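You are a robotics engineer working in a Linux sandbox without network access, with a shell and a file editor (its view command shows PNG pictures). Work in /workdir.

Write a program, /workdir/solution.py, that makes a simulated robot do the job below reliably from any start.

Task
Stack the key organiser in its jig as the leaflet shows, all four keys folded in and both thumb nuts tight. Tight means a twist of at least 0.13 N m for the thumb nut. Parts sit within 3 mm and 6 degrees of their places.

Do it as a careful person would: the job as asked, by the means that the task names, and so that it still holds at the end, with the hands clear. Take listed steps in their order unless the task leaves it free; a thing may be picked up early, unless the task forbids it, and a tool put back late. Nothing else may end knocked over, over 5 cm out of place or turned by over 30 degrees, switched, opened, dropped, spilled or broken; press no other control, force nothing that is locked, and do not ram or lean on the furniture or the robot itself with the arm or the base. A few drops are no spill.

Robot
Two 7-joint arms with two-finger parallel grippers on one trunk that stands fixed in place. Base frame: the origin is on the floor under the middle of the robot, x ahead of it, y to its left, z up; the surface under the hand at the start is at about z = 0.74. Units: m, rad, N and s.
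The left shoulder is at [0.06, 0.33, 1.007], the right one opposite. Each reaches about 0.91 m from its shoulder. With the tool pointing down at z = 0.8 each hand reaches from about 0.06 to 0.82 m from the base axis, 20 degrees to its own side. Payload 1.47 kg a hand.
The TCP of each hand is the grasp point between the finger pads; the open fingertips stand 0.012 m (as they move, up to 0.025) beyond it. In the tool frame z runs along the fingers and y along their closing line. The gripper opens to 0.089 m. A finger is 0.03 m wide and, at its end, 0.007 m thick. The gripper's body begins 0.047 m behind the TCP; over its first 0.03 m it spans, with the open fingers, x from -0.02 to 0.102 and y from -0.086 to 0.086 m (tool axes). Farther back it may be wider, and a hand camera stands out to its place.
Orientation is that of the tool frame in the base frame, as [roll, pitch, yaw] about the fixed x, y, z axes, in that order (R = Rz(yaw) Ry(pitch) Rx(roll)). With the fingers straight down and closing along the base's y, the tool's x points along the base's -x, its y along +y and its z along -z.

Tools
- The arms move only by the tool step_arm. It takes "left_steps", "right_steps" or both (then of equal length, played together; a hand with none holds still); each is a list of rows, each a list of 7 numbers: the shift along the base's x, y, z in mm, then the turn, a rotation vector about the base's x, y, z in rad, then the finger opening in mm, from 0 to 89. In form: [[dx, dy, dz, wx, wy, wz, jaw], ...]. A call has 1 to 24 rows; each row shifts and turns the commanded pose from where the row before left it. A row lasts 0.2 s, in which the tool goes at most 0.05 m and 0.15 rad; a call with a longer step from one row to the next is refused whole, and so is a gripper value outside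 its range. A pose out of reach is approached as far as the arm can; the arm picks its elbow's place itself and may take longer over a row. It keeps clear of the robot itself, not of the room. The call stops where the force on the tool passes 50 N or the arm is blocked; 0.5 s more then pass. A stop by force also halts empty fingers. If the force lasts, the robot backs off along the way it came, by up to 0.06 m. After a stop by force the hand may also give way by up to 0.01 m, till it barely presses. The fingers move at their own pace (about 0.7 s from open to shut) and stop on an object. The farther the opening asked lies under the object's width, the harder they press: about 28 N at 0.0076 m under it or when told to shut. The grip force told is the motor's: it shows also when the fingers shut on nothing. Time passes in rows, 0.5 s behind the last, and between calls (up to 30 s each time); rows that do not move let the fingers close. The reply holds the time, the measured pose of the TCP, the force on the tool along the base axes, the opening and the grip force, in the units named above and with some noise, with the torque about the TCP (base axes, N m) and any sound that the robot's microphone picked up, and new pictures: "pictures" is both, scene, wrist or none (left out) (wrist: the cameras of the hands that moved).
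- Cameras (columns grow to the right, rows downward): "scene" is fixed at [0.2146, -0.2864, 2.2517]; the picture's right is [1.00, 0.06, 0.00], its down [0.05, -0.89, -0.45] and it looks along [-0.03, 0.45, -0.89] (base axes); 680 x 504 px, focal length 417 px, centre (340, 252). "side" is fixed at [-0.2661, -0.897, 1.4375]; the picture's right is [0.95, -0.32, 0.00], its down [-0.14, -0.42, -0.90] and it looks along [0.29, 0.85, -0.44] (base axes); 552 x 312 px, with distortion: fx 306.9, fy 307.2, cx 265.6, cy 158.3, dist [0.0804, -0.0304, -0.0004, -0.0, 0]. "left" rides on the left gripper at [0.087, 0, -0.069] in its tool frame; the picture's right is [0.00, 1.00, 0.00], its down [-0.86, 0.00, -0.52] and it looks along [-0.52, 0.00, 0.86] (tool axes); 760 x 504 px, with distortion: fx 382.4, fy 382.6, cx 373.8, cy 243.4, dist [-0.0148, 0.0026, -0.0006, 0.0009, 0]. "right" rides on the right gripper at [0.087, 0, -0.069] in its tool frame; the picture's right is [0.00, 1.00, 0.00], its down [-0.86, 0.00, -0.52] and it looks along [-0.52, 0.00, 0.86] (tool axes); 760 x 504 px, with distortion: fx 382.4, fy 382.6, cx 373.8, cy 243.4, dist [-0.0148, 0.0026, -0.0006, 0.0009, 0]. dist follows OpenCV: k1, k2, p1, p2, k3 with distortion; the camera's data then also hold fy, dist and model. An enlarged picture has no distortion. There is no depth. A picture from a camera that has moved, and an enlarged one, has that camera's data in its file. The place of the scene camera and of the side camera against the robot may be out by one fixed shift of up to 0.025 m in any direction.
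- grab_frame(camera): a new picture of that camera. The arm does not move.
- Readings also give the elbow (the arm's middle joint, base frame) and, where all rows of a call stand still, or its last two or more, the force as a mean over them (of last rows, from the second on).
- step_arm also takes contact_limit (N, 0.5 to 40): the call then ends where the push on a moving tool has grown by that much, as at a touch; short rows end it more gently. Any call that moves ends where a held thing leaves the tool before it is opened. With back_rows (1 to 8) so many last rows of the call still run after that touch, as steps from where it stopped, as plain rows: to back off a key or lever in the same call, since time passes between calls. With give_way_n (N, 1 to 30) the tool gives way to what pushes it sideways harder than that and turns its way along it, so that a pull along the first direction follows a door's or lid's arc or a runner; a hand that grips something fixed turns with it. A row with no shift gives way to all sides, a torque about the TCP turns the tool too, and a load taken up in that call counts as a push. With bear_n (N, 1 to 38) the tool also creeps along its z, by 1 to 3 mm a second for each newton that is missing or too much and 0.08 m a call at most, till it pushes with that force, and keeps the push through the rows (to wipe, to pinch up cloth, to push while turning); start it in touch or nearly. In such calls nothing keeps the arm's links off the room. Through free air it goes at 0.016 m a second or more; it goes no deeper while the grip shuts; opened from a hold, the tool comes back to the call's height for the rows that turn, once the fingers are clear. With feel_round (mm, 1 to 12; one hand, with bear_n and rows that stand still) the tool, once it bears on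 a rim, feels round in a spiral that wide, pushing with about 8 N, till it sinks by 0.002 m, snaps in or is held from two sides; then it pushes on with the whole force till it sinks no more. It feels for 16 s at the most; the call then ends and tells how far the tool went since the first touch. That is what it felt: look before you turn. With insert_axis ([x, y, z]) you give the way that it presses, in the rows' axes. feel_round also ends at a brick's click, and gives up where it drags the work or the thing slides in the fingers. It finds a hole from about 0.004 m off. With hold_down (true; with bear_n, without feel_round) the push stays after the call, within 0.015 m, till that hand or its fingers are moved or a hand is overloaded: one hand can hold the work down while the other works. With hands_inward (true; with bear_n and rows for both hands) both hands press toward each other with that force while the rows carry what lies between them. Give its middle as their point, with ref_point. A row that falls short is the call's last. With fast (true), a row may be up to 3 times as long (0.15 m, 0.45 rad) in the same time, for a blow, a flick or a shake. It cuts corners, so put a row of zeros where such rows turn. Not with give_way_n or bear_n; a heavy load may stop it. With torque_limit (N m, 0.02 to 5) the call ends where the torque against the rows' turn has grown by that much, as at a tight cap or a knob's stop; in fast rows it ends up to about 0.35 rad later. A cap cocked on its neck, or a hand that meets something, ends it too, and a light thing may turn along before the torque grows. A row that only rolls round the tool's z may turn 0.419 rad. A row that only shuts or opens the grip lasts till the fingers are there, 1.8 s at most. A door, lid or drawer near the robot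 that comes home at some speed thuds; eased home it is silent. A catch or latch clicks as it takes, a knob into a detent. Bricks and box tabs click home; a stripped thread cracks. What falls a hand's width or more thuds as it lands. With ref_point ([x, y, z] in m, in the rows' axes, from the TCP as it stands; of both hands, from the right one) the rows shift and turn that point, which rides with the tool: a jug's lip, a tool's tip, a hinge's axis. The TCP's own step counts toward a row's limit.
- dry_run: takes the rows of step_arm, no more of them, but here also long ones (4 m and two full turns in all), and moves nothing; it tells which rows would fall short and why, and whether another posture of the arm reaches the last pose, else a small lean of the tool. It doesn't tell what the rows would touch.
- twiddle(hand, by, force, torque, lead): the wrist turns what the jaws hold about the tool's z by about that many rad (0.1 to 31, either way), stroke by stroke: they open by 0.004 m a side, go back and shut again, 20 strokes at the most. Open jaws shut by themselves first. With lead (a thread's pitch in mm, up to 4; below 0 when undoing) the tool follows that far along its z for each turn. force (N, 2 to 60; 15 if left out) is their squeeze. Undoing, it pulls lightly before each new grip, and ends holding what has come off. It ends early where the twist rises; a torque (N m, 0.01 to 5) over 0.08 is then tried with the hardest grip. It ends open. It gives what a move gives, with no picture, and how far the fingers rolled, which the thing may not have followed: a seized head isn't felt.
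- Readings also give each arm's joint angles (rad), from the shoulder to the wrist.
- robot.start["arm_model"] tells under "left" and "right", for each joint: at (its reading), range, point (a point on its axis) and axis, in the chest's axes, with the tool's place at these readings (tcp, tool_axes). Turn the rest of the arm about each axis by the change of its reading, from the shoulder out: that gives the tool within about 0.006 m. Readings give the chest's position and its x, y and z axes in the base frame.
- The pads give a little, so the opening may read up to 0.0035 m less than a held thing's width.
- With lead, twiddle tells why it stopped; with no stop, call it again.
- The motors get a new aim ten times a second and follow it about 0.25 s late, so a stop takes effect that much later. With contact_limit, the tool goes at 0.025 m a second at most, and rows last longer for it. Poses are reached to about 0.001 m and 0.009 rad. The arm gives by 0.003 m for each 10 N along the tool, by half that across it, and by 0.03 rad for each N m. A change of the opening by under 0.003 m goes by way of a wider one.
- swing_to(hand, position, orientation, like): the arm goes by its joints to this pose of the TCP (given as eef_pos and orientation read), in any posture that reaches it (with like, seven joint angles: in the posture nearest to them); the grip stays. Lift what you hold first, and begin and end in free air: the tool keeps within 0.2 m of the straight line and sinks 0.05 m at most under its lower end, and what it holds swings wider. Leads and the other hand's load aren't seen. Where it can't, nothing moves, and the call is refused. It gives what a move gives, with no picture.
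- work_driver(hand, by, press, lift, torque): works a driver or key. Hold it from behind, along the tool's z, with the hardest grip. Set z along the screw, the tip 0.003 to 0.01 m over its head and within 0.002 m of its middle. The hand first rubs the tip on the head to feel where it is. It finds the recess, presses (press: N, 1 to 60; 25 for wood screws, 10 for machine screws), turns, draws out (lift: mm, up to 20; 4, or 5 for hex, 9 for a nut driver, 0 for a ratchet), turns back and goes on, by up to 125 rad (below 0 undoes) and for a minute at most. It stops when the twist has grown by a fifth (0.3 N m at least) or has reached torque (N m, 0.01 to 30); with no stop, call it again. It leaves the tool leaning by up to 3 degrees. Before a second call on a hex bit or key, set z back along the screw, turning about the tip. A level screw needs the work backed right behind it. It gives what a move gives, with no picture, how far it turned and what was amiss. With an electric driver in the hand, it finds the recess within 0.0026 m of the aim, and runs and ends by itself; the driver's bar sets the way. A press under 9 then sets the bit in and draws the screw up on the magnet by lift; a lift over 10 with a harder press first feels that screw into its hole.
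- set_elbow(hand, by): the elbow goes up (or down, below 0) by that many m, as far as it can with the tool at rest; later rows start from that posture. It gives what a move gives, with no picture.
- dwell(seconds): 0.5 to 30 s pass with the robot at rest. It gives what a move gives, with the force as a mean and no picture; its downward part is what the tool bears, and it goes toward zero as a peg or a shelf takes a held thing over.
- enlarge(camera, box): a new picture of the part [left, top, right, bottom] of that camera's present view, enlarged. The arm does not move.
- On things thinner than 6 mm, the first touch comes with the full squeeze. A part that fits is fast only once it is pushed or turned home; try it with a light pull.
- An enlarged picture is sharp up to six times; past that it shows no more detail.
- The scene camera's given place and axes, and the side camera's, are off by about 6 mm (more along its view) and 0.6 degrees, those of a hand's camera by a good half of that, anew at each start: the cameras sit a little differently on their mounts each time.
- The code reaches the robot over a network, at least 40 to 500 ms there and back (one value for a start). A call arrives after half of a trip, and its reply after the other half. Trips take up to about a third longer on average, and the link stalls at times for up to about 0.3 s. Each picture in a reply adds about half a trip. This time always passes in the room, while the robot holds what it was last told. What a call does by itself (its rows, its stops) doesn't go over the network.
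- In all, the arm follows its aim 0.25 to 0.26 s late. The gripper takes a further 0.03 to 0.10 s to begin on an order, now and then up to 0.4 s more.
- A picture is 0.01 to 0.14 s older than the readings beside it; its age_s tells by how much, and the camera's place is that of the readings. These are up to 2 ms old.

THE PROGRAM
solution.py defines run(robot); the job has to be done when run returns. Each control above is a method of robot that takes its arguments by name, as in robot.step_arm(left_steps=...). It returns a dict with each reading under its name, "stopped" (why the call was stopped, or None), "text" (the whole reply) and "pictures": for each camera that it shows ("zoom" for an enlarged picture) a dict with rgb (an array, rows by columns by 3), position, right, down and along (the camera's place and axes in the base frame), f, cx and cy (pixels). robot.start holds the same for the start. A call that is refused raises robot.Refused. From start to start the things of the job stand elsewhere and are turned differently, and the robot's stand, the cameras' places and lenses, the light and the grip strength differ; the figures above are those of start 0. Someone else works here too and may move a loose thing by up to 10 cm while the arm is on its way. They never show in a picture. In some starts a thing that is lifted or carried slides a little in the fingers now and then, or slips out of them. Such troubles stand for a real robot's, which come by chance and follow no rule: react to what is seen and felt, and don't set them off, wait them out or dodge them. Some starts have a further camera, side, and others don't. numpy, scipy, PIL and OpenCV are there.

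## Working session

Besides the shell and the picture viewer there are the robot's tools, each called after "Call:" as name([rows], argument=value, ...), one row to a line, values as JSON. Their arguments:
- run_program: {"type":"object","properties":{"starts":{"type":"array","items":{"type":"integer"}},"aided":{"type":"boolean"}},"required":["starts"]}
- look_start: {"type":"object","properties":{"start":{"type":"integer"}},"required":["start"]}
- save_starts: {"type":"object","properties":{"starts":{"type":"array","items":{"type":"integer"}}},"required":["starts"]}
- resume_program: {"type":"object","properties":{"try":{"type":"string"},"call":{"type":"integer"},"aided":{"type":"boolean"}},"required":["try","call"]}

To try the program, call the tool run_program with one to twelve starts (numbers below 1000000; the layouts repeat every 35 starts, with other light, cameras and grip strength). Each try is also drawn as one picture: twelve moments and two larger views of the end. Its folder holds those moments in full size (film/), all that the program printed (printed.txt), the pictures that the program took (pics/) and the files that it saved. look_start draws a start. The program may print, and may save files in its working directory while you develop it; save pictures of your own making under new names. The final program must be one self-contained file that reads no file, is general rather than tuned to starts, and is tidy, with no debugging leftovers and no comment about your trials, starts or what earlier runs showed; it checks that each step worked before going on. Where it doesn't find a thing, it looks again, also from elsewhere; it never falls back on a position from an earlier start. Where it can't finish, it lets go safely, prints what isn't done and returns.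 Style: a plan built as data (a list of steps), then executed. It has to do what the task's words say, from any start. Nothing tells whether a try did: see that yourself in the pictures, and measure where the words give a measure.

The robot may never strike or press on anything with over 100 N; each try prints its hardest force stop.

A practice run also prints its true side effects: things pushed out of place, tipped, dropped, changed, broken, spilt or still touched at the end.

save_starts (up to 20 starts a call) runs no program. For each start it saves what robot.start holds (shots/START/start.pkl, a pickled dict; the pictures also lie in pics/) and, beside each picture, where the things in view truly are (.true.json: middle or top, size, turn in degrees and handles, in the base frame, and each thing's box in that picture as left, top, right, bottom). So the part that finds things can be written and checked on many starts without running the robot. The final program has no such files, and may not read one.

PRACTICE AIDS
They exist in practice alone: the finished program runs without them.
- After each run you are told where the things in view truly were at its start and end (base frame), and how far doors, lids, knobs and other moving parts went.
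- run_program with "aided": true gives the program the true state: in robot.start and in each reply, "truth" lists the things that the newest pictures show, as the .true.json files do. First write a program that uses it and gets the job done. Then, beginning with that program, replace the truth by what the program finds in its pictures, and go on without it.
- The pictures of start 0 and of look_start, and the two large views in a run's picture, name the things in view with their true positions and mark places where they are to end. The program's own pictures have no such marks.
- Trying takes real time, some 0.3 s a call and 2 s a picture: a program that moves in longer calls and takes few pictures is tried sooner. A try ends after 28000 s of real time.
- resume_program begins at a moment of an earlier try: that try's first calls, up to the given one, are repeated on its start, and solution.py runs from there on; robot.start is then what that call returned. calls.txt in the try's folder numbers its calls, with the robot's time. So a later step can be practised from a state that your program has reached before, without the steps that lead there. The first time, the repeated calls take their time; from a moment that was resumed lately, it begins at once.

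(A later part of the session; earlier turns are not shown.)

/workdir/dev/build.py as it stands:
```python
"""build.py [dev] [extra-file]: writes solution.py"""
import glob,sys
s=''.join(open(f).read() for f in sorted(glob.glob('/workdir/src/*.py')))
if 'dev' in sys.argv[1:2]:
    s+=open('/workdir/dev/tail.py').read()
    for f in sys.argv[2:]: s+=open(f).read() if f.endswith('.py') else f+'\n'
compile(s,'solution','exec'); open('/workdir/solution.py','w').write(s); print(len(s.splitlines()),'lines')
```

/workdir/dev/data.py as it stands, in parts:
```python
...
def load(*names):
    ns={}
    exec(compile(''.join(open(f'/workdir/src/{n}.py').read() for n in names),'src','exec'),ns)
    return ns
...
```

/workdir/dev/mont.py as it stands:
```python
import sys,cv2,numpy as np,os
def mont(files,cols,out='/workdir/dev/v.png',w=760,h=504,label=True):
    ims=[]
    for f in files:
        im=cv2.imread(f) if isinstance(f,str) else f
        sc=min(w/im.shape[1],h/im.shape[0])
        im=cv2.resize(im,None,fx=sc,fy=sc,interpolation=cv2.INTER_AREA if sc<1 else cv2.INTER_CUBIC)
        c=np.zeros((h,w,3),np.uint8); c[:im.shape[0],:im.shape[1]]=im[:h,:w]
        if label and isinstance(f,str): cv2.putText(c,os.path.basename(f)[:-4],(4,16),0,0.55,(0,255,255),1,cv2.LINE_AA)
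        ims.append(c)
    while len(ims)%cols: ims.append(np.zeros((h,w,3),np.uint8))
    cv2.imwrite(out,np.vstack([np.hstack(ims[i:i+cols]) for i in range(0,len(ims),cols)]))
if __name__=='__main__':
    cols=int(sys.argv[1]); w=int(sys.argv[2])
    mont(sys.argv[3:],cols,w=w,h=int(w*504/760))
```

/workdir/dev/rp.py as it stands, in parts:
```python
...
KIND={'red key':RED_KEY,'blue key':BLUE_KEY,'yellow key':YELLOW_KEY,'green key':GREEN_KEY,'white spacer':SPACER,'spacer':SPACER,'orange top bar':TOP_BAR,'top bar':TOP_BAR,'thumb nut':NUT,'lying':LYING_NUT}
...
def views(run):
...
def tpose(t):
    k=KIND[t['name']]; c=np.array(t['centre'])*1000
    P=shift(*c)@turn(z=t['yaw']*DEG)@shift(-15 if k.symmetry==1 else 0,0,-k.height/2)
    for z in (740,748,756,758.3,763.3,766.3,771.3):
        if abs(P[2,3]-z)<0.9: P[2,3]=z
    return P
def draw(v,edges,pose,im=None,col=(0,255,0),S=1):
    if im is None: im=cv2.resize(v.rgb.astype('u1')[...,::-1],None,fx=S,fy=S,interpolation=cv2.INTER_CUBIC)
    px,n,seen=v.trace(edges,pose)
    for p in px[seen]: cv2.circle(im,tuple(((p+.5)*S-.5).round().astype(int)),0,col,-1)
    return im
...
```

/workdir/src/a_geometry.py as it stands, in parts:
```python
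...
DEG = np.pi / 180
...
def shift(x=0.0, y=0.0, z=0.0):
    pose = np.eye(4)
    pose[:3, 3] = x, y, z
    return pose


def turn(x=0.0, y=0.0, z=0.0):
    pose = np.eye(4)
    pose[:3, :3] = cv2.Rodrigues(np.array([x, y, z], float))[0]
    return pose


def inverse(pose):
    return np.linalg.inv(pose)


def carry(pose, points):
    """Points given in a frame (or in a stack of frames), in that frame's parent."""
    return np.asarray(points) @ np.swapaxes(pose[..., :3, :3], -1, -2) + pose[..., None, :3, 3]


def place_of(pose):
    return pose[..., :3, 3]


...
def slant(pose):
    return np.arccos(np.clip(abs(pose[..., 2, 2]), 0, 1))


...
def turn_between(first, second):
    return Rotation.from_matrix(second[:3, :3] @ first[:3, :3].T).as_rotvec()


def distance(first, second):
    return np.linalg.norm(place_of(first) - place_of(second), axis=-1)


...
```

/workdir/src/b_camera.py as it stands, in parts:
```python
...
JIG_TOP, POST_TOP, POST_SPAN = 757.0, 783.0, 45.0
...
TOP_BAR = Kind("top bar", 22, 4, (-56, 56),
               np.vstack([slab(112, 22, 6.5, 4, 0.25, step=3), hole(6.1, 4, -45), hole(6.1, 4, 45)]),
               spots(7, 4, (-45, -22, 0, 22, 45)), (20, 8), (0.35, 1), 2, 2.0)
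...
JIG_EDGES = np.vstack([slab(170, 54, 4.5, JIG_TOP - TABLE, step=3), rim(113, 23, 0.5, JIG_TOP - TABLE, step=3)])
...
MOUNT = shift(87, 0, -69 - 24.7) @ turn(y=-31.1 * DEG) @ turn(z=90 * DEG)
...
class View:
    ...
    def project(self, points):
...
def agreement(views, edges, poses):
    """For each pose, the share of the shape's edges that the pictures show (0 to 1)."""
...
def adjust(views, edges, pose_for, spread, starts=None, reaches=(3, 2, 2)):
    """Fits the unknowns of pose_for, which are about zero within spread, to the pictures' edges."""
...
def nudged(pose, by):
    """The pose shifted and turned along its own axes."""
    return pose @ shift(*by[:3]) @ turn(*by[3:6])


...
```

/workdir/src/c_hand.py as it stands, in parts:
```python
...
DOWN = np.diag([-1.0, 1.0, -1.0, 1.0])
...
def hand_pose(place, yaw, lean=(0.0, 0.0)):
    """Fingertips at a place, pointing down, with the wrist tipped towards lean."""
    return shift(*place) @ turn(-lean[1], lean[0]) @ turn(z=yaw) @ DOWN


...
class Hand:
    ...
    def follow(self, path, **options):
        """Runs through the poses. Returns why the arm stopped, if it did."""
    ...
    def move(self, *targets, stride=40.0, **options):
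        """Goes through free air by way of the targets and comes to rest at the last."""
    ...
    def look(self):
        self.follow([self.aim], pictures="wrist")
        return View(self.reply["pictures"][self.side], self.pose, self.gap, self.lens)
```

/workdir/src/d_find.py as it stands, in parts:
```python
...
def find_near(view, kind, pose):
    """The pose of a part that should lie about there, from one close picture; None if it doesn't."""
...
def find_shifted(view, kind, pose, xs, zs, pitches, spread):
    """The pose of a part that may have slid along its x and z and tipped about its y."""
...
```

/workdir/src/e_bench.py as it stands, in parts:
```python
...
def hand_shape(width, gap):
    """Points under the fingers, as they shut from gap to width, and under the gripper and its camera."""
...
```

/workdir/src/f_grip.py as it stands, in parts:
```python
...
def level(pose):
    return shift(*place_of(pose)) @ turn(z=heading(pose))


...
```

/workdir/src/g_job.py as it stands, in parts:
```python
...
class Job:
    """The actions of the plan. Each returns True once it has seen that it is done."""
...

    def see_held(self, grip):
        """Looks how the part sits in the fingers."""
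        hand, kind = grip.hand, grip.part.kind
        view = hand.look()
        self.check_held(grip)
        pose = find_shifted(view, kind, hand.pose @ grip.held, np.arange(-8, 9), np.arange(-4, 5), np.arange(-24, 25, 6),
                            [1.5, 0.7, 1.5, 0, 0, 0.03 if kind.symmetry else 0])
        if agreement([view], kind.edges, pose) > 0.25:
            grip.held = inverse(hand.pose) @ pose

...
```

```bash
cd /workdir
cat > dev/t_show.py <<'E'
"t_show.py run:idx ... : crop round the expected part, with expected (red) and fitted (green) outlines"
from rp import *
C={}; ims=[]
for a in sys.argv[1:]:
    run,idx=a.split(':')
    if run not in C: C[run]=views(run)
    V,J=C[run]
    for i in idx.split(','):
        v=V[int(i)]; l=v.l; k=KIND[l['kind']]; E=l['expect']
        if v.tag=='see_held': r=find_held(v,k,inverse(v.pose)@E) if 'find_held' in globals() else find_shifted(v,k,E,np.arange(-8,9),np.arange(-4,5),np.arange(-24,25,6),[1.5,.7,1.5,0,0,.03 if k.symmetry else 0])
        elif v.tag=='on_post': r=find_shifted(v,k,E,[0],np.arange(0,POST_TOP+1.5-E[2,3]),[0,-7,7,-14,14],[1,1,1,.04,.04,.1 if k.symmetry else 0])
        else: r=find_near(v,k,E)
        S=3; im=draw(v,k.edges,E,col=(0,0,255),S=S)
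        if r is not None: im=draw(v,k.edges,r,im,S=S)
        c=(v.project(place_of(E))*S).astype(int); w=200
        im=cv2.copyMakeBorder(im,w,w,w,w,0)[c[1]:c[1]+2*w,c[0]:c[0]+2*w]
        im=(255*(im/255.)**0.65).astype('u1'); cv2.putText(im,f'{run[-2:]}:{i} {v.tag}',(4,16),0,0.5,(0,255,255)); ims.append(im)
        T=[t for t in l['truth'] or [] if KIND.get(t['name']) and KIND[t['name']].name==k.name]
        if T:
            t=min(T,key=lambda t:distance(tpose(t),E)); F=v.pose if v.tag=='see_held' else E
            print(a[:11],i,v.tag,k.name,'exp',place_of(inverse(F)@E),'fit',None if r is None else place_of(inverse(F)@r),'true',place_of(inverse(F)@tpose(t)),'tilt',t['tilt'],'yaw',t['yaw'],'gap',round(v.gap,1),'agree %.2f'%agreement([v],k.edges,E),'' if r is None else '%.2f s%.0f'%(agreement([v],k.edges,r),slant(r)/DEG))
mont(ims,min(4,len(ims)),w=400,h=400)
E
cat > dev/ls.py <<'E'
import pickle,sys
for run in sys.argv[1:]:
    L=pickle.load(open(f'/workdir/runs/{run}/log.pkl','rb')); print(run,' '.join(f"{i}:{l['tag'][:4]}{(l['kind'] or '')[:2]}" for i,l in enumerate(L) if l['tag']!='look_from'))
E
python3 dev/ls.py 017_start47 017_start70 017_start75 017_start78; head -22 runs/017_start70/printed.txt | cut -c1-110; head -18 runs/017_start75/printed.txt | cut -c1-130
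```

```text
017_start47 9:pickre 10:pickre 11:see_re 12:on_pre 13:pickbl 14:pickbl 15:see_bl 16:on_pbl 17:picksp 18:picksp 19:see_sp 20:on_psp 21:picksp 22:picksp 23:see_sp 28:picksp 29:picksp 34:picksp 35:picksp 40:picksp 41:picksp 58:picksp 59:picksp
017_start70 9:pickre 10:pickre 11:see_re 12:on_pre 13:pickbl 14:pickbl 15:see_bl 16:on_pbl 17:picksp 18:picksp 19:see_sp 20:on_psp 25:picksp 26:picksp 27:see_sp 28:on_psp 29:pickye 30:pickye 31:see_ye 32:on_pye 33:pickgr 34:pickgr 35:see_gr 36:on_pgr 37:pickgr 38:pickgr 43:pickgr 44:pickgr 45:see_gr 46:on_pgr 47:pickto 48:pickto 49:see_to 50:on_pto 51:pickth 52:pickth 53:see_th 54:on_pth 55:on_pth 56:pickth 57:pickth 62:pickth 63:pickth 68:pickth 69:pickth 74:pickth 75:pickth 80:pickth 81:pickth 86:pickth 87:pickth 92:pickth 93:pickth 98:pickth 99:pickth
017_start75 9:pickre 10:pickre 11:see_re 12:on_pre 13:pickbl 14:pickbl 15:see_bl 16:on_pbl 17:pickbl 18:pickbl 19:see_bl 20:on_pbl 21:picksp 22:picksp 27:picksp 28:picksp 29:see_sp 30:on_psp 31:picksp 32:picksp 33:see_sp 34:on_psp 35:pickye 36:pickye 37:see_ye 38:on_pye 39:pickgr 40:pickgr 41:see_gr 42:on_pgr 43:pickto 44:pickto 45:see_to 46:on_pto 47:pickth 48:pickth 53:pickly 54:pickly 59:pickth 60:pickth 65:pickth 66:pickth 71:pickth 72:pickth 77:pickth 78:pickth 83:pickth 84:pickth 89:pickth 90:pickth
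017_start78 9:pickre 10:pickre 11:see_re 12:on_pre 13:pickbl 14:pickbl 15:see_bl 16:on_pbl 17:picksp 18:picksp 19:see_sp 20:on_psp 21:picksp 22:picksp 23:see_sp 28:picksp 29:picksp 30:see_sp 31:on_psp 32:pickye 33:pickye 34:see_ye 35:on_pye 36:pickgr 37:pickgr 38:see_gr 39:on_pgr 40:pickto 41:pickto 42:see_to 43:on_pto
  68 find_parts [680.   65.1 740. ] h90 s0 | spa[ 677 -113  756] thu[605  34 740] thu[735  59 740] top[ 731 -1
  112 pick l red key c0.3 direct slant0 held[-0.3  0.  -0.2] gap21.9 roll93
  118 see_held [-0.2  0.  -0.1] h0 s0
  128 feel 14.6
  128 insert True [ 1.1 -0.7  0.6] F[-0.8, -0.1, 0.9]
  132 on_post [ 0.5 -0.7  0. ] h-0 s2
  148 pick l blue key c0.3 direct slant0 held[ 0.  -0.  -1.1] gap22.0 roll93
  159 see_held [-0.2 -0.1 -1.1] h0 s0
  182 feel 21.8
  182 insert True [ 1.9 -0.6  1.8] F[-1.9, -7.6, 4.6]
  189 on_post [ 0.3 -0.6 -0.1] h-1 s2
  208 pick l spacer c1.3 direct slant9 held[3.6 0.  0.8] gap19.6 roll176
  214 see_held [3.4 0.1 0.9] h-130 s9
  220 insert True [ 0.3 -0.2  0.7] F[-0.2, 0.2, 0.9]
  224 on_post [0.1 0.1 0.1] h-0 s1
While trying to put a spacer on the right post: no spacer is seen where a hand can take it.
  251 find_parts [680.   65.1 740. ] h90 s0 | thu[605  34 740] spa[ 673 -174  756] thu[735  59 740] yel[534 27
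  288 pick r spacer c0.3 direct slant2 held[-0.3  0.   0.7] gap19.8 roll164
  294 see_held [-0.4  0.4  1. ] h-60 s2
  299 insert True [ 0.3 -0.5  0.2] F[-0.9, 0.0, 3.3]
  305 on_post [ 0.4 -0.4 -0. ] h0 s1
  327 pick l yellow key c0.3 direct slant0 held[ 0.3 -0.  -0.2] gap22.2 roll94
  68 find_parts [680.  -34.9 740. ] h90 s0 | spa[ 686 -198  756] thu[614 -54 740] spa[ 680 -258  756] thu[718  43 740] blu[687 198
  115 pick l red key c0.4 direct slant2 held[ 0.3  0.  -1.3] gap21.9 roll113
  121 see_held [ 0.7  0.1 -1.2] h-1 s2
  131 feel 23.1
  131 insert True [ 0.8 -0.2  1.4] F[0.2, 0.5, 1.0]
  136 on_post [ 0.4 -0.4  0. ] h0 s2
  156 pick l blue key c2.3 direct slant12 held[-4.2  0.  -0.1] gap21.9 roll288
  167 see_held [-4.   0.  -0.1] h180 s12
  190 feel 21.8
  190 insert True [ 1.5 -0.2  1.6] F[1.9, -2.9, 6.5]
  198 on_post [0.1 0.2 3.4] h-0 s0
The blue key has not gone down to its seat; taking it again.
  221 pick r blue key c0.2 direct slant0 held[ 1.4 -0.  -1.5] gap21.8 roll112
  224 see_held [ 1.1  0.  -1.3] h1 s0
  233 feel 9.3
  237 feel 14.4
  237 insert True [3.8 0.1 2. ] F[0.2, -0.7, 1.1]
  242 on_post [ 1.6  0.1 -0.1] h-0 s1
```

```bash
cd /workdir/dev; python3 t_show.py 017_start47:19,23 017_start70:11,15,35,36 017_start75:11,15,16,19,41 017_start78:11
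```

```text
Traceback (most recent call last):
  File "/workdir/dev/t_show.py", line 21, in <module>
    print(a[:11],i,v.tag,k.name,'exp',place_of(inverse(F)@E),'fit',None if r is None else place_of(inverse(F)@r),'true',place_of(inverse(F)@tpose(t)),'tilt',t['tilt'],'yaw',t['yaw'],'gap',round(v.gap,1),'agree %.2f'%agreement([v],k.edges,E),'' if r is None else '%.2f s%.0f'%(agreement([v],k.edges,r),slant(r)/DEG))
                                                                                                                                                                                                  ^^^^^
AttributeError: 'View' object has no attribute 'gap'
```

View /workdir/dev/v.png

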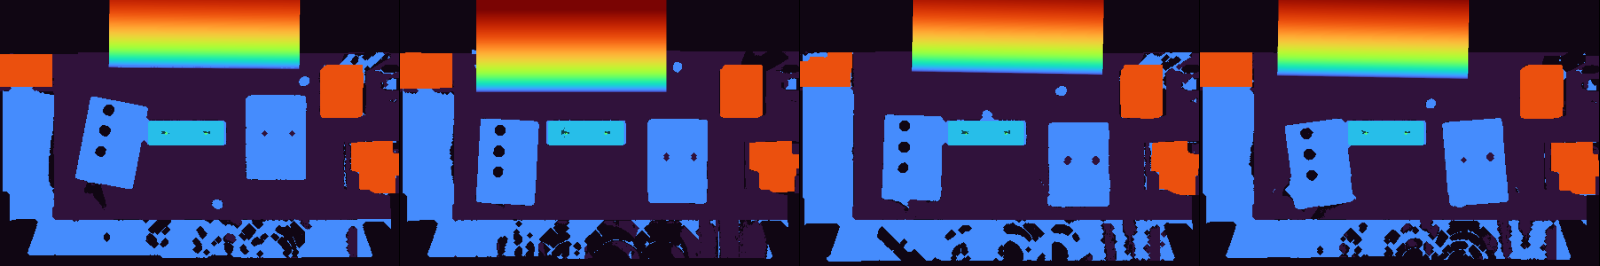

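```bash
cd /workdir/dev; sed -i "s/v.l=l; /v.l=l; v.gap=l['gap']; /" rp.py; python3 t_show.py 017_start47:19,23 017_start70:11,15,35,36 017_start75:11,15,16,19,41 017_start78:11
```

```text
017_start47 19 see_held spacer exp [ 7.  -0.   0.8] fit [6.9 0.3 4.9] true [9.4 0.6 1.1] tilt 1 yaw -82.0 gap 18.7 agree 0.10 0.77 s0
017_start47 23 see_held spacer exp [8.  0.  1.7] fit [ 7.6  5.4 -0.2] true [12.1  0.3  3.2] tilt 2 yaw -89.0 gap 18.3 agree 0.10 0.36 s6
017_start70 11 see_held red key exp [-0.3  0.  -0.2] fit [-0.2  0.  -0.1] true [-0.7 -0.3 -0.1] tilt 1 yaw -91.0 gap 21.9 agree 0.61 0.61 s0
017_start70 15 see_held blue key exp [ 0.   0.  -1.1] fit [-0.2 -0.1 -1.1] true [-0.7  0.5 -1. ] tilt 1 yaw 90.0 gap 22.0 agree 0.66 0.67 s0
017_start70 35 see_held green key exp [ 0.3  0.  -0. ] fit [ 0.1 -0.   0.2] true [-0.6  0.4 -0.4] tilt 1 yaw 86.0 gap 22.0 agree 0.63 0.62 s0
017_start70 36 on_post green key exp [-0.  0.  0.] fit [ 0.3  1.  -0. ] true [0.9 1.3 0. ] tilt 0 yaw 89.0 gap 31.0 agree 0.46 0.62 s12
017_start75 11 see_held red key exp [ 0.3  0.  -1.3] fit [ 0.7  0.1 -1.2] true [-0.4 -0.  -1.3] tilt 1 yaw -89.0 gap 21.9 agree 0.53 0.59 s0
017_start75 15 see_held blue key exp [-4.2 -0.  -0.1] fit [-4.   0.  -0.1] true [-3.8 -0.   0.3] tilt 2 yaw 91.0 gap 21.9 agree 0.62 0.62 s1
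017_start75 16 on_post blue key exp [0. 0. 0.] fit [0.1 0.2 3.4] true [ 1.9 -0.1  0. ] tilt 0 yaw 90.0 gap 31.5 agree 0.64 0.74 s0
017_start75 19 see_held blue key exp [ 1.4 -0.  -1.5] fit [ 1.1  0.  -1.3] true [-1.2  0.6  0. ] tilt 1 yaw 90.0 gap 21.8 agree 0.65 0.67 s0
017_start75 41 see_held green key exp [-3.9  0.  -1. ] fit [-7.4 -0.  -0.7] true [-5.2  0.1 -3.8] tilt 2 yaw 90.0 gap 22.0 agree 0.36 0.70 s2
017_start78 11 see_held red key exp [-0.2  0.  -0.3] fit [-0.1 -0.1 -0.3] true [-1.8  0.2 -0.1] tilt 2 yaw -90.0 gap 22.0 agree 0.59 0.61 s1
```

View /workdir/dev/v.png

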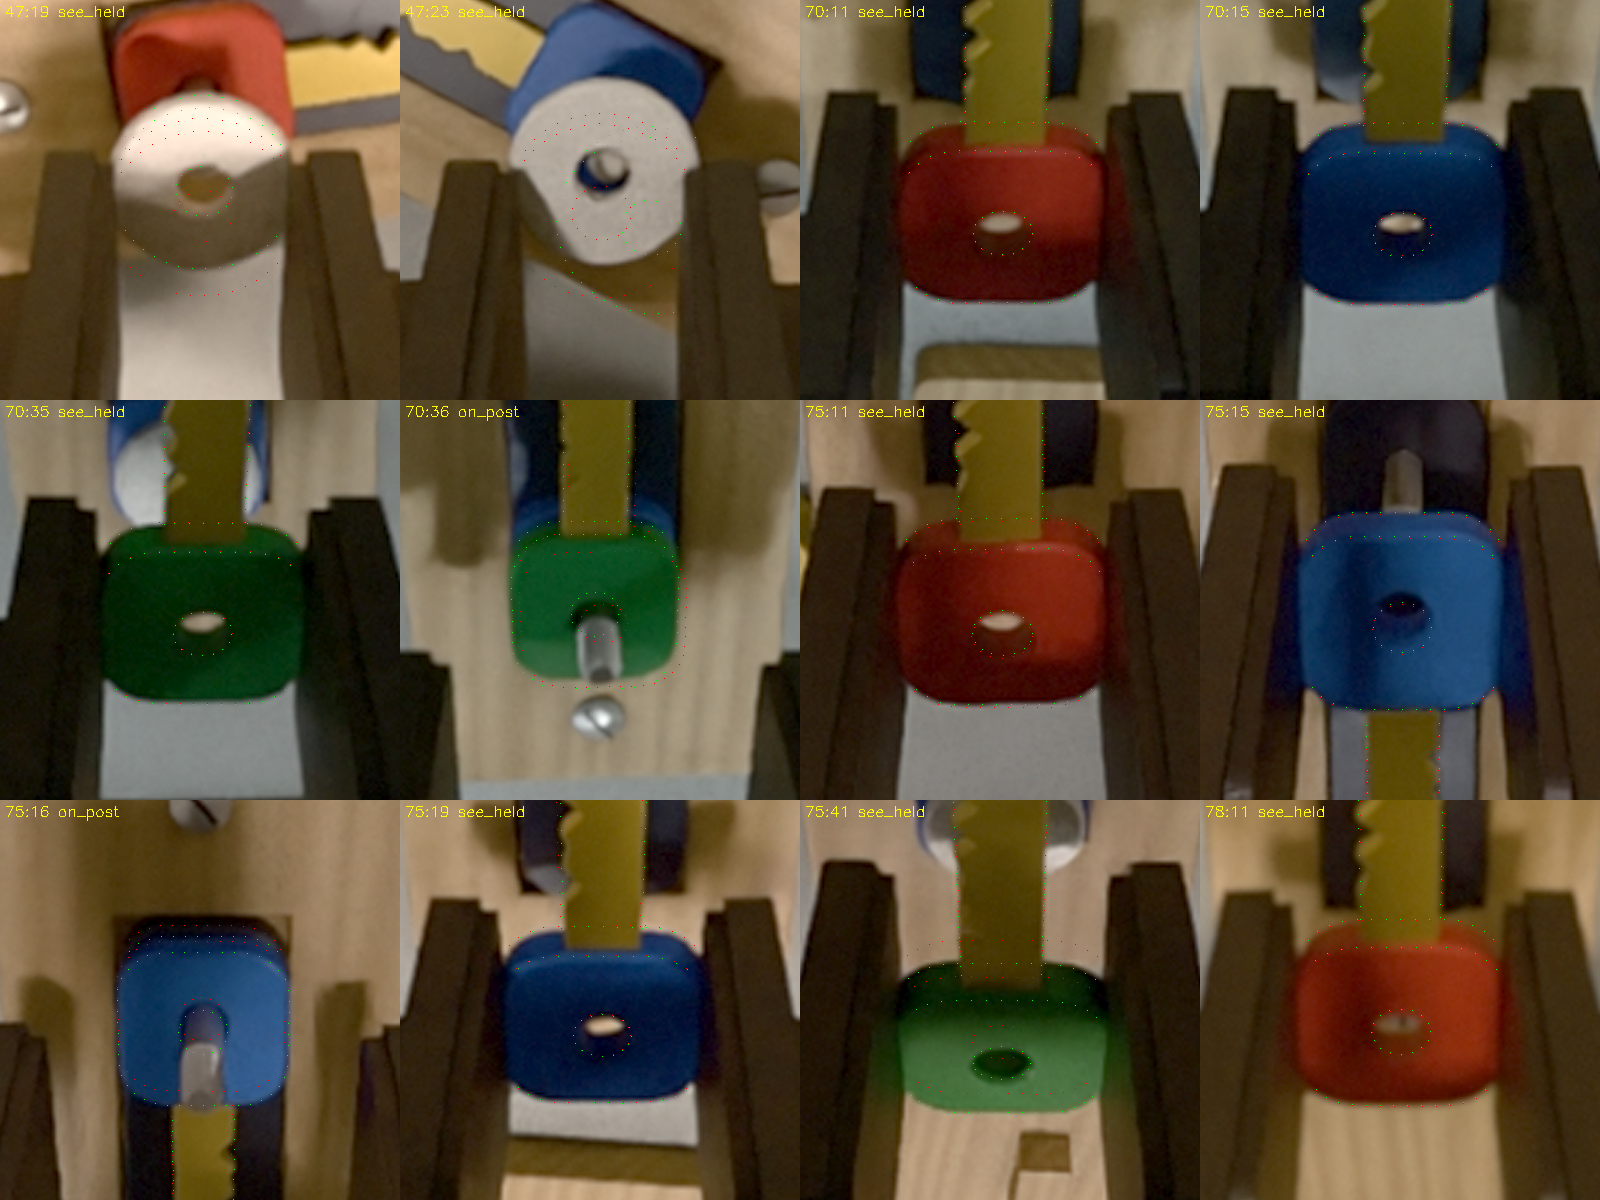

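```bash
cd /workdir/dev; cat > t_aim.py <<'E'
from rp import *
for run in sys.argv[1:]:
    V,J=views(run); print(run,{s:place_of(inverse(MOUNT)@[v for v in V if v.side==s][0].lens.mount) for s in {v.side for v in V}})
    for v in V:
        if v.tag!='see_held': continue
        k=KIND[v.l['kind']]; E=v.l['expect']; post=carry(J,[[0 if k is TOP_BAR else 45*np.sign((inverse(J)@E)[0,3]),0,50]])[0]
        t=min([t for t in v.l['truth'] if KIND.get(t['name']) is k],key=lambda t:distance(tpose(t),E))
        X=level(v.pose)[:3,:3]
        Jv=adjust([v],JIG_EDGES,lambda by:J@shift(by[0],by[1]),[2,2]); Jz=adjust([v],JIG_EDGES,lambda by:J@shift(*by),[2,2,2])
        print(' ',k.name[:6].ljust(6),v.side[0],'exp-post',((place_of(E)-post)@X)[:2],'true-exp',((place_of(tpose(t))-place_of(E))@X),'jig seen',((place_of(Jv)-place_of(J))@X)[:2],(place_of(Jz)-place_of(J))@X,'rot err',turn_between(level(v.pose)@DOWN@turn(z=np.pi),v.pose)/DEG if slant(v.pose)<0.03 else '')
E
python3 t_aim.py 017_start70 017_start75 017_start78; sed -n 28,45p ../runs/017_start70/calls.txt | cut -c1-220
```

```text
017_start70 {'right': array([ 3.4, -3.6,  2.6]), 'left': array([-3.5,  3.8,  1.3])}
  red ke l exp-post [-0.5 -0.1] true-exp [-0.4  0.3 -0.1] jig seen [0.5 0. ] [0.7 0.  0.4] rot err [-0.2 -0.1  0. ]
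  blue k l exp-post [-0.4  0.5] true-exp [-0.7 -0.5 -0.1] jig seen [-0.  0.] [0.4 0.1 0.6] rot err [-0. -0. -0.]
  spacer l exp-post [ 0.5 -0.3] true-exp [-0.5  0.2 -0.1] jig seen [0.3 0.1] [0.3 0.2 0.3] rot err 
  spacer r exp-post [-0.2  0. ] true-exp [ 0.1 -0.  -0.4] jig seen [ 0.2 -0.1] [ 0.2 -0.6  0.7] rot err 
  yellow l exp-post [-0.4  0.1] true-exp [-0.6 -0.1 -0.5] jig seen [1.4 0. ] [1.7 0.  0.5] rot err [-0.1  0.1 -0. ]
  green  l exp-post [ 8.9 -0. ] true-exp [-0.9 -0.4  0.4] jig seen [-0.1  0.2] [-0.1  0.1  0.7] rot err [-0.  -0.1 -0. ]
  green  l exp-post [-0.1  0. ] true-exp [-1.9 -0.1 -3. ] jig seen [ 0.2 -0. ] [ 0.3 -0.   0.2] rot err [-0.   0.1 -0. ]
  top ba r exp-post [-0.2 -0.1] true-exp [-0.9  0.1  0.4] jig seen [ 0. -0.] [ 0.  -0.  -0.2] rot err 
  thumb  l exp-post [ 0.1 -0.2] true-exp [-0.1  0.1  0.4] jig seen [0.2 0. ] [0.3 0.1 0.1] rot err [-0.2  0.3  0. ]
017_start75 {'right': array([ 1.8, -0.8, -1.9]), 'left': array([ 0.8, -2.4,  3.5])}
  red ke l exp-post [-1.2  0.6] true-exp [-0.8  0.   0. ] jig seen [ 0.1 -0. ] [ 0.3 -0.   0.3] rot err 
  blue k l exp-post [-0.5 -0.7] true-exp [ 0.5  0.  -0.3] jig seen [ 0.2 -0. ] [ 0.4 -0.   0.8] rot err 
  blue k r exp-post [-0.5 -0.5] true-exp [-2.6 -0.6 -1.5] jig seen [-0.1 -0.1] [ 0.3 -0.1  0.5] rot err [ 0. -0. -0.]
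  spacer r exp-post [ 2.5 -1.2] true-exp [-0.9  0.2  0.1] jig seen [ 0.3 -0.1] [ 0.5 -0.1  0.4] rot err 
  spacer r exp-post [0.1 0.3] true-exp [-0.1 -0.4 -0.1] jig seen [ 0.3 -0.2] [ 0.3 -0.3  0.1] rot err [-0.1 -0.  -0. ]
  yellow l exp-post [0.9 0.5] true-exp [ 0.2 -0.6 -0. ] jig seen [0.3 0. ] [0.6 0.  0.4] rot err 
  green  l exp-post [0.8 1. ] true-exp [-0.8 -0.   3.1] jig seen [0.9 0.1] [1.  0.1 0.3] rot err 
  top ba r exp-post [-0.3 -0.2] true-exp [0.3 0.2 0. ] jig seen [ 0.2 -0.1] [ 0.2 -0.1  0.3] rot err [-0.2  0.1 -0. ]
017_start78 {'right': array([ 1.5, -0.4, -0.3]), 'left': array([-0.6, -0.4,  0.8])}
  red ke l exp-post [0.5 0.1] true-exp [-1.6 -0.2 -0.3] jig seen [0.3 0.3] [0.5 0.3 0.3] rot err 
  blue k l exp-post [-0.6  0.2] true-exp [-0.5 -0.2 -0.5] jig seen [0.1 0.1] [0.2 0.1 0.6] rot err 
  spacer l exp-post [0.4 1.5] true-exp [-1.  -0.5  0.6] jig seen [0.4 0.8] [0.4 1.1 0.4] rot err 
  spacer r exp-post [-0.5 -0.5] true-exp [-0.7  0.   0.1] jig seen [ 0.3 -0.2] [ 0.3 -0.2  0.1] rot err 
  spacer r exp-post [-0.1  0.7] true-exp [0.5 0.4 0.9] jig seen [ 0.2 -0.4] [ 0.2 -0.3 -0.1] rot err 
  yellow l exp-post [-0.6  0.3] true-exp [-0.5 -0.3 -0.5] jig seen [-0.  0.] [0.1 0.  0.1] rot err 
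  green  l exp-post [-0.2 -0.2] true-exp [0.1 0.2 0.3] jig seen [0.2 0.2] [0.2 0.2 0.1] rot err 
  top ba r exp-post [0.6 0.9] true-exp [-0.5  0.1 -2.8] jig seen [-0.  -0.2] [ 0.  -0.2 -0.2] rot err 
28 104.2 s step_arm
29 105.3 s step_arm
30 107.1 s step_arm
31 109.2 s step_arm
32 110.4 s step_arm
33 112.1 s step_arm
34 114.8 s step_arm
35 116.9 s step_arm
36 118.0 s step_arm
37 119.8 s step_arm
38 122.8 s step_arm
39 127.9 s step_arm
40 129.2 s step_arm
41 131.4 s step_arm
42 132.5 s step_arm
43 135.5 s step_arm
44 136.6 s step_arm
45 139.8 s step_arm
```

```bash
cd /workdir; cat > dev/x_fine.py <<'E'
def run(robot):
    job=Job(robot,[]); L,R=job.hands
    R.move(hand_pose((400,-430,1020),np.pi))
    L.jaw=31; L.move(hand_pose((620,250,900),np.pi/2)); L.move(hand_pose((680,65,815),-np.pi/2))
    for k in range(3): L.follow([L.aim]); print('rest',place_of(L.pose).round(2)-place_of(L.aim))
    np.set_printoptions(precision=2)
    for d in ((.3,0,0),(0,.3,0),(0,0,-.6)):
        out=[]
        for k in range(10):
            L.follow([shift(*d)@L.aim,shift(*d)@L.aim]); out.append(place_of(L.pose)-place_of(L.aim))
        print(d); print(np.array(out).T)
    L.move(hand_pose((450,130,1000),np.pi))
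    L.jaw=31
    for yaw in (np.pi,np.pi/2):
        L.move(hand_pose((450,130,1000),yaw))
        cam=shift(450,-190,1060)@turn(x=-75*DEG)@turn(z=0)
        cam=shift(470,-150,1130)@np.array([[1,0,0,0],[0,-.26,.966,0],[0,-.966,-.26,0],[0,0,0,1.]]); cam[:3,:3]=Rotation.from_matrix(cam[:3,:3]).as_matrix()
        R.move(hand_pose((470,-220,1030),-np.pi/2,(0,-.5))); R.move(cam@inverse(MOUNT))
        v=R.look(); im=v.rgb.astype('u1')[...,::-1]; im=cv2.resize((255*(im/255.)**.6).astype('u1'),None,fx=2,fy=2,interpolation=cv2.INTER_CUBIC)
        for p in v.project(carry(L.pose,np.vstack(hand_shape(22,31)))): cv2.circle(im,tuple((2*p).astype(int)),1,(0,255,0),-1)
        cv2.imwrite(f'hand{yaw:.0f}.png',im)
E
python3 dev/build.py dev dev/x_fine.py
```

```text
1282 lines
```

Call:
run_program(starts=[0], aided=true)

```text
start 0: the program ran to its end; ended at 69 s after 47 calls; force stops 0; side effects: none; picture: runs/018_start0/film.png
truly, at the start (base frame, m): red key middle [0.579, 0.259, 0.758], turned -93.0 degrees; blue key middle [0.671, 0.255, 0.758], turned -93.0 degrees; yellow key middle [0.533, 0.261, 0.758], turned -93.0 degrees; green key middle [0.625, 0.257, 0.758], turned -93.0 degrees; white spacer middle [0.677, -0.113, 0.757], turned -93.0 degrees; white spacer middle [0.673, -0.173, 0.757], turned -93.0 degrees; orange top bar middle [0.731, -0.146, 0.758], turned -93.0 degrees; thumb nut middle [0.735, 0.059, 0.745], turned -5.0 degrees; thumb nut middle [0.605, 0.034, 0.745], turned -11.0 degrees; ribbed beech board middle [0.665, -0.143, 0.748], turned -93.0 degrees; camera middle [0.605, -0.355, 0.781], turned -90.0 degrees; bottom bar middle [0.68, 0.065, 0.768], turned -90.0 degrees; ribbed beech board middle [0.602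, 0.258, 0.748], turned -93.0 degrees; microphone middle [0.77, -0.285, 0.82], turned -90.0 degrees
truly, at the end (base frame, m): red key middle [0.579, 0.259, 0.758], turned -93.0 degrees; blue key middle [0.671, 0.255, 0.758], turned -93.0 degrees; yellow key middle [0.533, 0.261, 0.758], turned -93.0 degrees; green key middle [0.625, 0.257, 0.758], turned -93.0 degrees; white spacer middle [0.677, -0.113, 0.757], turned -93.0 degrees; white spacer middle [0.673, -0.173, 0.757], turned -93.0 degrees; orange top bar middle [0.731, -0.146, 0.758], turned -93.0 degrees; thumb nut middle [0.735, 0.059, 0.745], turned -5.0 degrees; thumb nut middle [0.605, 0.034, 0.745], turned -11.0 degrees; ribbed beech board middle [0.602, 0.258, 0.748], turned -93.0 degrees; bottom bar middle [0.68, 0.065, 0.768], turned -90.0 degrees; ribbed beech board middle [0.665, -0.143, 0.748], turned -93.0 degrees; camera middle [0.605, -0.355, 0.781], turned -90.0 degrees
rest [-0.6  0.2 -0.3]
rest [-0.6  0.2 -0.3]
rest [-0.6  0.2 -0.3]
(0.3, 0, 0)
[[-0.86 -0.46 -0.46 -1.16 -0.36 -0.66 -0.86 -1.16 -0.26 -0.66]
 [ 0.17  0.37  1.47  0.37  0.37  0.37  0.57  0.57  0.37  0.37]
 [-0.3  -0.2   0.   -1.2  -1.1  -1.    0.2   0.   -0.1  -0.1 ]]
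(0, 0.3, 0)
[[ 0.04  0.04  0.04  0.24  0.04  0.14  0.14  0.04 -0.16 -0.16]
 [ 0.17  0.97  0.57  0.27  1.37  0.97  0.67  0.07  0.77  0.37]
 [-0.2  -0.1  -0.1  -1.2  -1.3  -1.2  -1.2   0.   -0.1  -0.1 ]]
(0, 0, -0.6)
[[ 0.04 -0.26 -0.16 -0.16 -0.06 -0.06 -0.16 -0.16 -0.16 -0.36]
 [ 0.47  0.77  0.77  0.57  0.57  0.57  0.67  0.67 -0.53  0.57]
 [-0.6  -1.3  -0.6  -1.1  -0.4   0.2  -0.2   0.5   0.1  -0.4 ]]
```

```bash
cd /workdir; python3 dev/mont.py 2 900 runs/018_start0/hand*.png
```

```text
(no output)
```

View /workdir/dev/v.png

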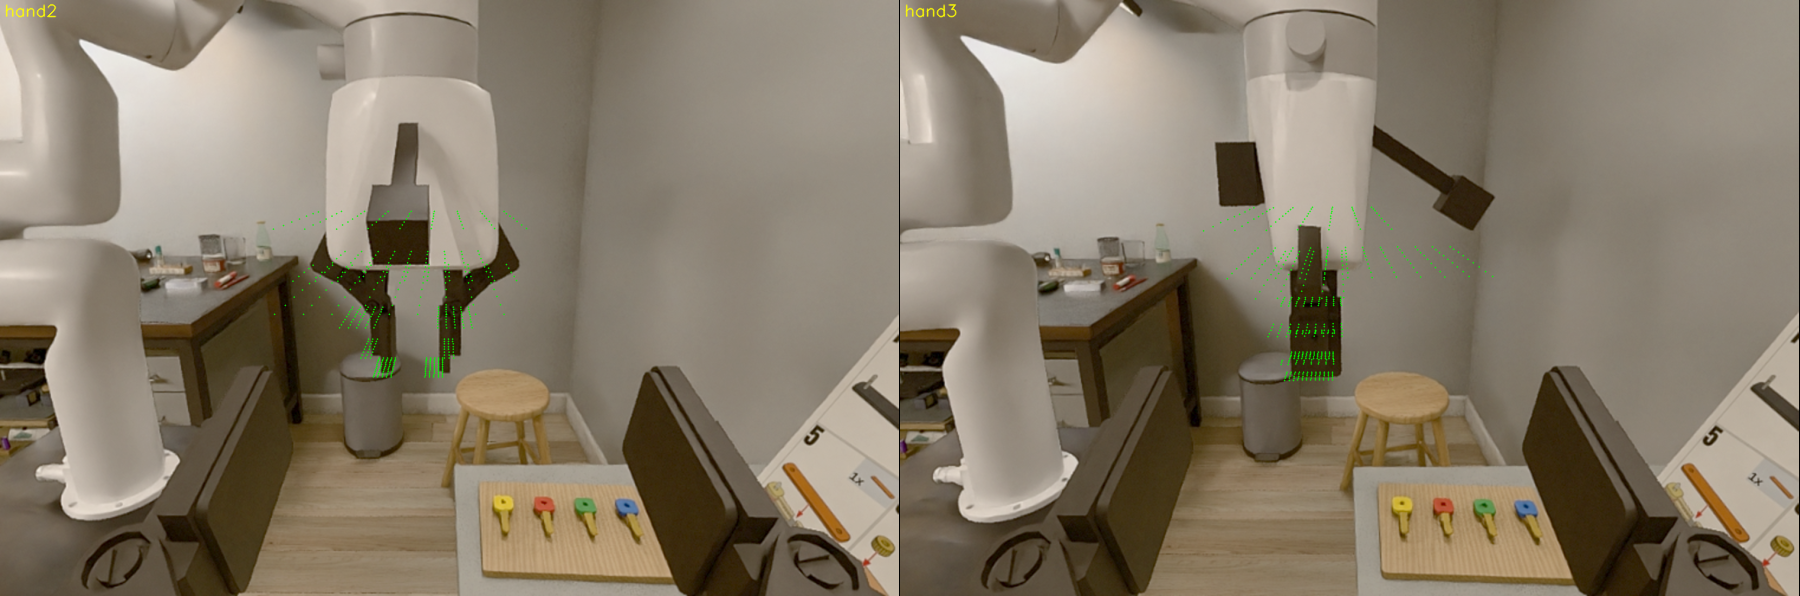

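```bash
cd /workdir/dev
cat > t_yaw.py <<'E'
import pickle,sys
for run in sys.argv[1:]:
    L=pickle.load(open(f'/workdir/runs/{run}/log.pkl','rb')); last={}; out=[]
    for i,l in enumerate(L):
        for t in l['truth'] or []:
            if 'key' in t['name'] and 0.7595<t['centre'][2]<0.772 and last.get(t['name'])!=t['yaw']:
                last[t['name']]=t['yaw']; out.append(f"{i}{l['tag'][:4]}{(l['kind'] or '')[:2]}:{t['name'][0]}{abs(t['yaw']):.0f}")
    print(run,' '.join(out))
E
python3 t_yaw.py 017_start70 017_start75 017_start78 017_start47
cat > t_bias.py <<'E'
from rp import *
R={}
for run in sys.argv[1:]:
    V,J=views(run)
    for v in V:
        if v.tag!='pick' or v.l['kind']=='lying': continue
        k=KIND[v.l['kind']]; E=v.l['expect']; T=[t for t in v.l['truth'] if KIND.get(t['name']) is k]
        if not T: continue
        t=min(T,key=lambda t:distance(tpose(t),E)); P=tpose(t)
        if P[2,3]>757 or distance(P,E)>4: continue
        r=find_near(v,k,P); X=level(v.pose)[:3,:3]; f=adjust([v],k.edges,lambda by:nudged(r,by),[3,3,5,0,0,0.2])
        R.setdefault((k.name[-3:],'far' if v.pose[2,3]-P[2,3]>40 else 'near'),[]).append(np.r_[((place_of(r)-place_of(P))@X)[:2],((place_of(f)-place_of(P))@X)])
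np.set_printoptions(precision=2)
for k in sorted(R): print(k,len(R[k]),np.mean(R[k],0),np.std(R[k],0))
E
python3 t_bias.py 017_start70 017_start75 017_start78 017_start47
```

```text
017_start70 12on_pre:r90 16on_pbl:r89 16on_pbl:b89 20on_psp:r90 20on_psp:b88 32on_pye:y90 36on_pgr:b89 36on_pgr:y92 36on_pgr:g89 39look:y91 39look:g86 46on_pgr:g90 51pickth:y90 55on_pth:b88 55on_pth:g86
017_start75 12on_pre:r90 16on_pbl:b90 38on_pye:y90 42on_pgr:g90
017_start78 12on_pre:r90 16on_pbl:b90 24look:b75 30see_sp:r91 31on_psp:r90 35on_pye:r91 35on_pye:y90 39on_pgr:g91
017_start47 12on_pre:r91 16on_pbl:b90 20on_psp:r90 24look:r79 24look:b88 42look:r77 42look:b86
('bar', 'far') 3 [ 0.    0.09  0.01  0.09 -0.08] [0.24 0.22 0.24 0.22 0.21]
('bar', 'near') 3 [ 0.23  0.12  0.24  0.12 -0.08] [0.33 0.25 0.35 0.25 0.33]
('cer', 'far') 9 [ 0.18  0.18  0.13  0.19 -0.14] [0.33 0.37 0.29 0.36 0.38]
('cer', 'near') 9 [ 0.3   0.14  0.18  0.15 -0.12] [0.28 0.42 0.58 0.42 0.59]
('key', 'far') 14 [ 0.48 -0.07  1.03 -0.05  0.95] [0.89 0.24 1.17 0.24 1.94]
('key', 'near') 12 [ 0.74 -0.02  1.59  0.    1.24] [0.22 0.3  0.5  0.3  0.68]
('nut', 'far') 16 [0.91 0.14 1.07 0.13 2.  ] [0.74 0.38 0.57 0.37 1.06]
('nut', 'near') 12 [0.32 0.19 0.88 0.18 0.85] [0.26 0.31 0.66 0.34 0.8 ]
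```

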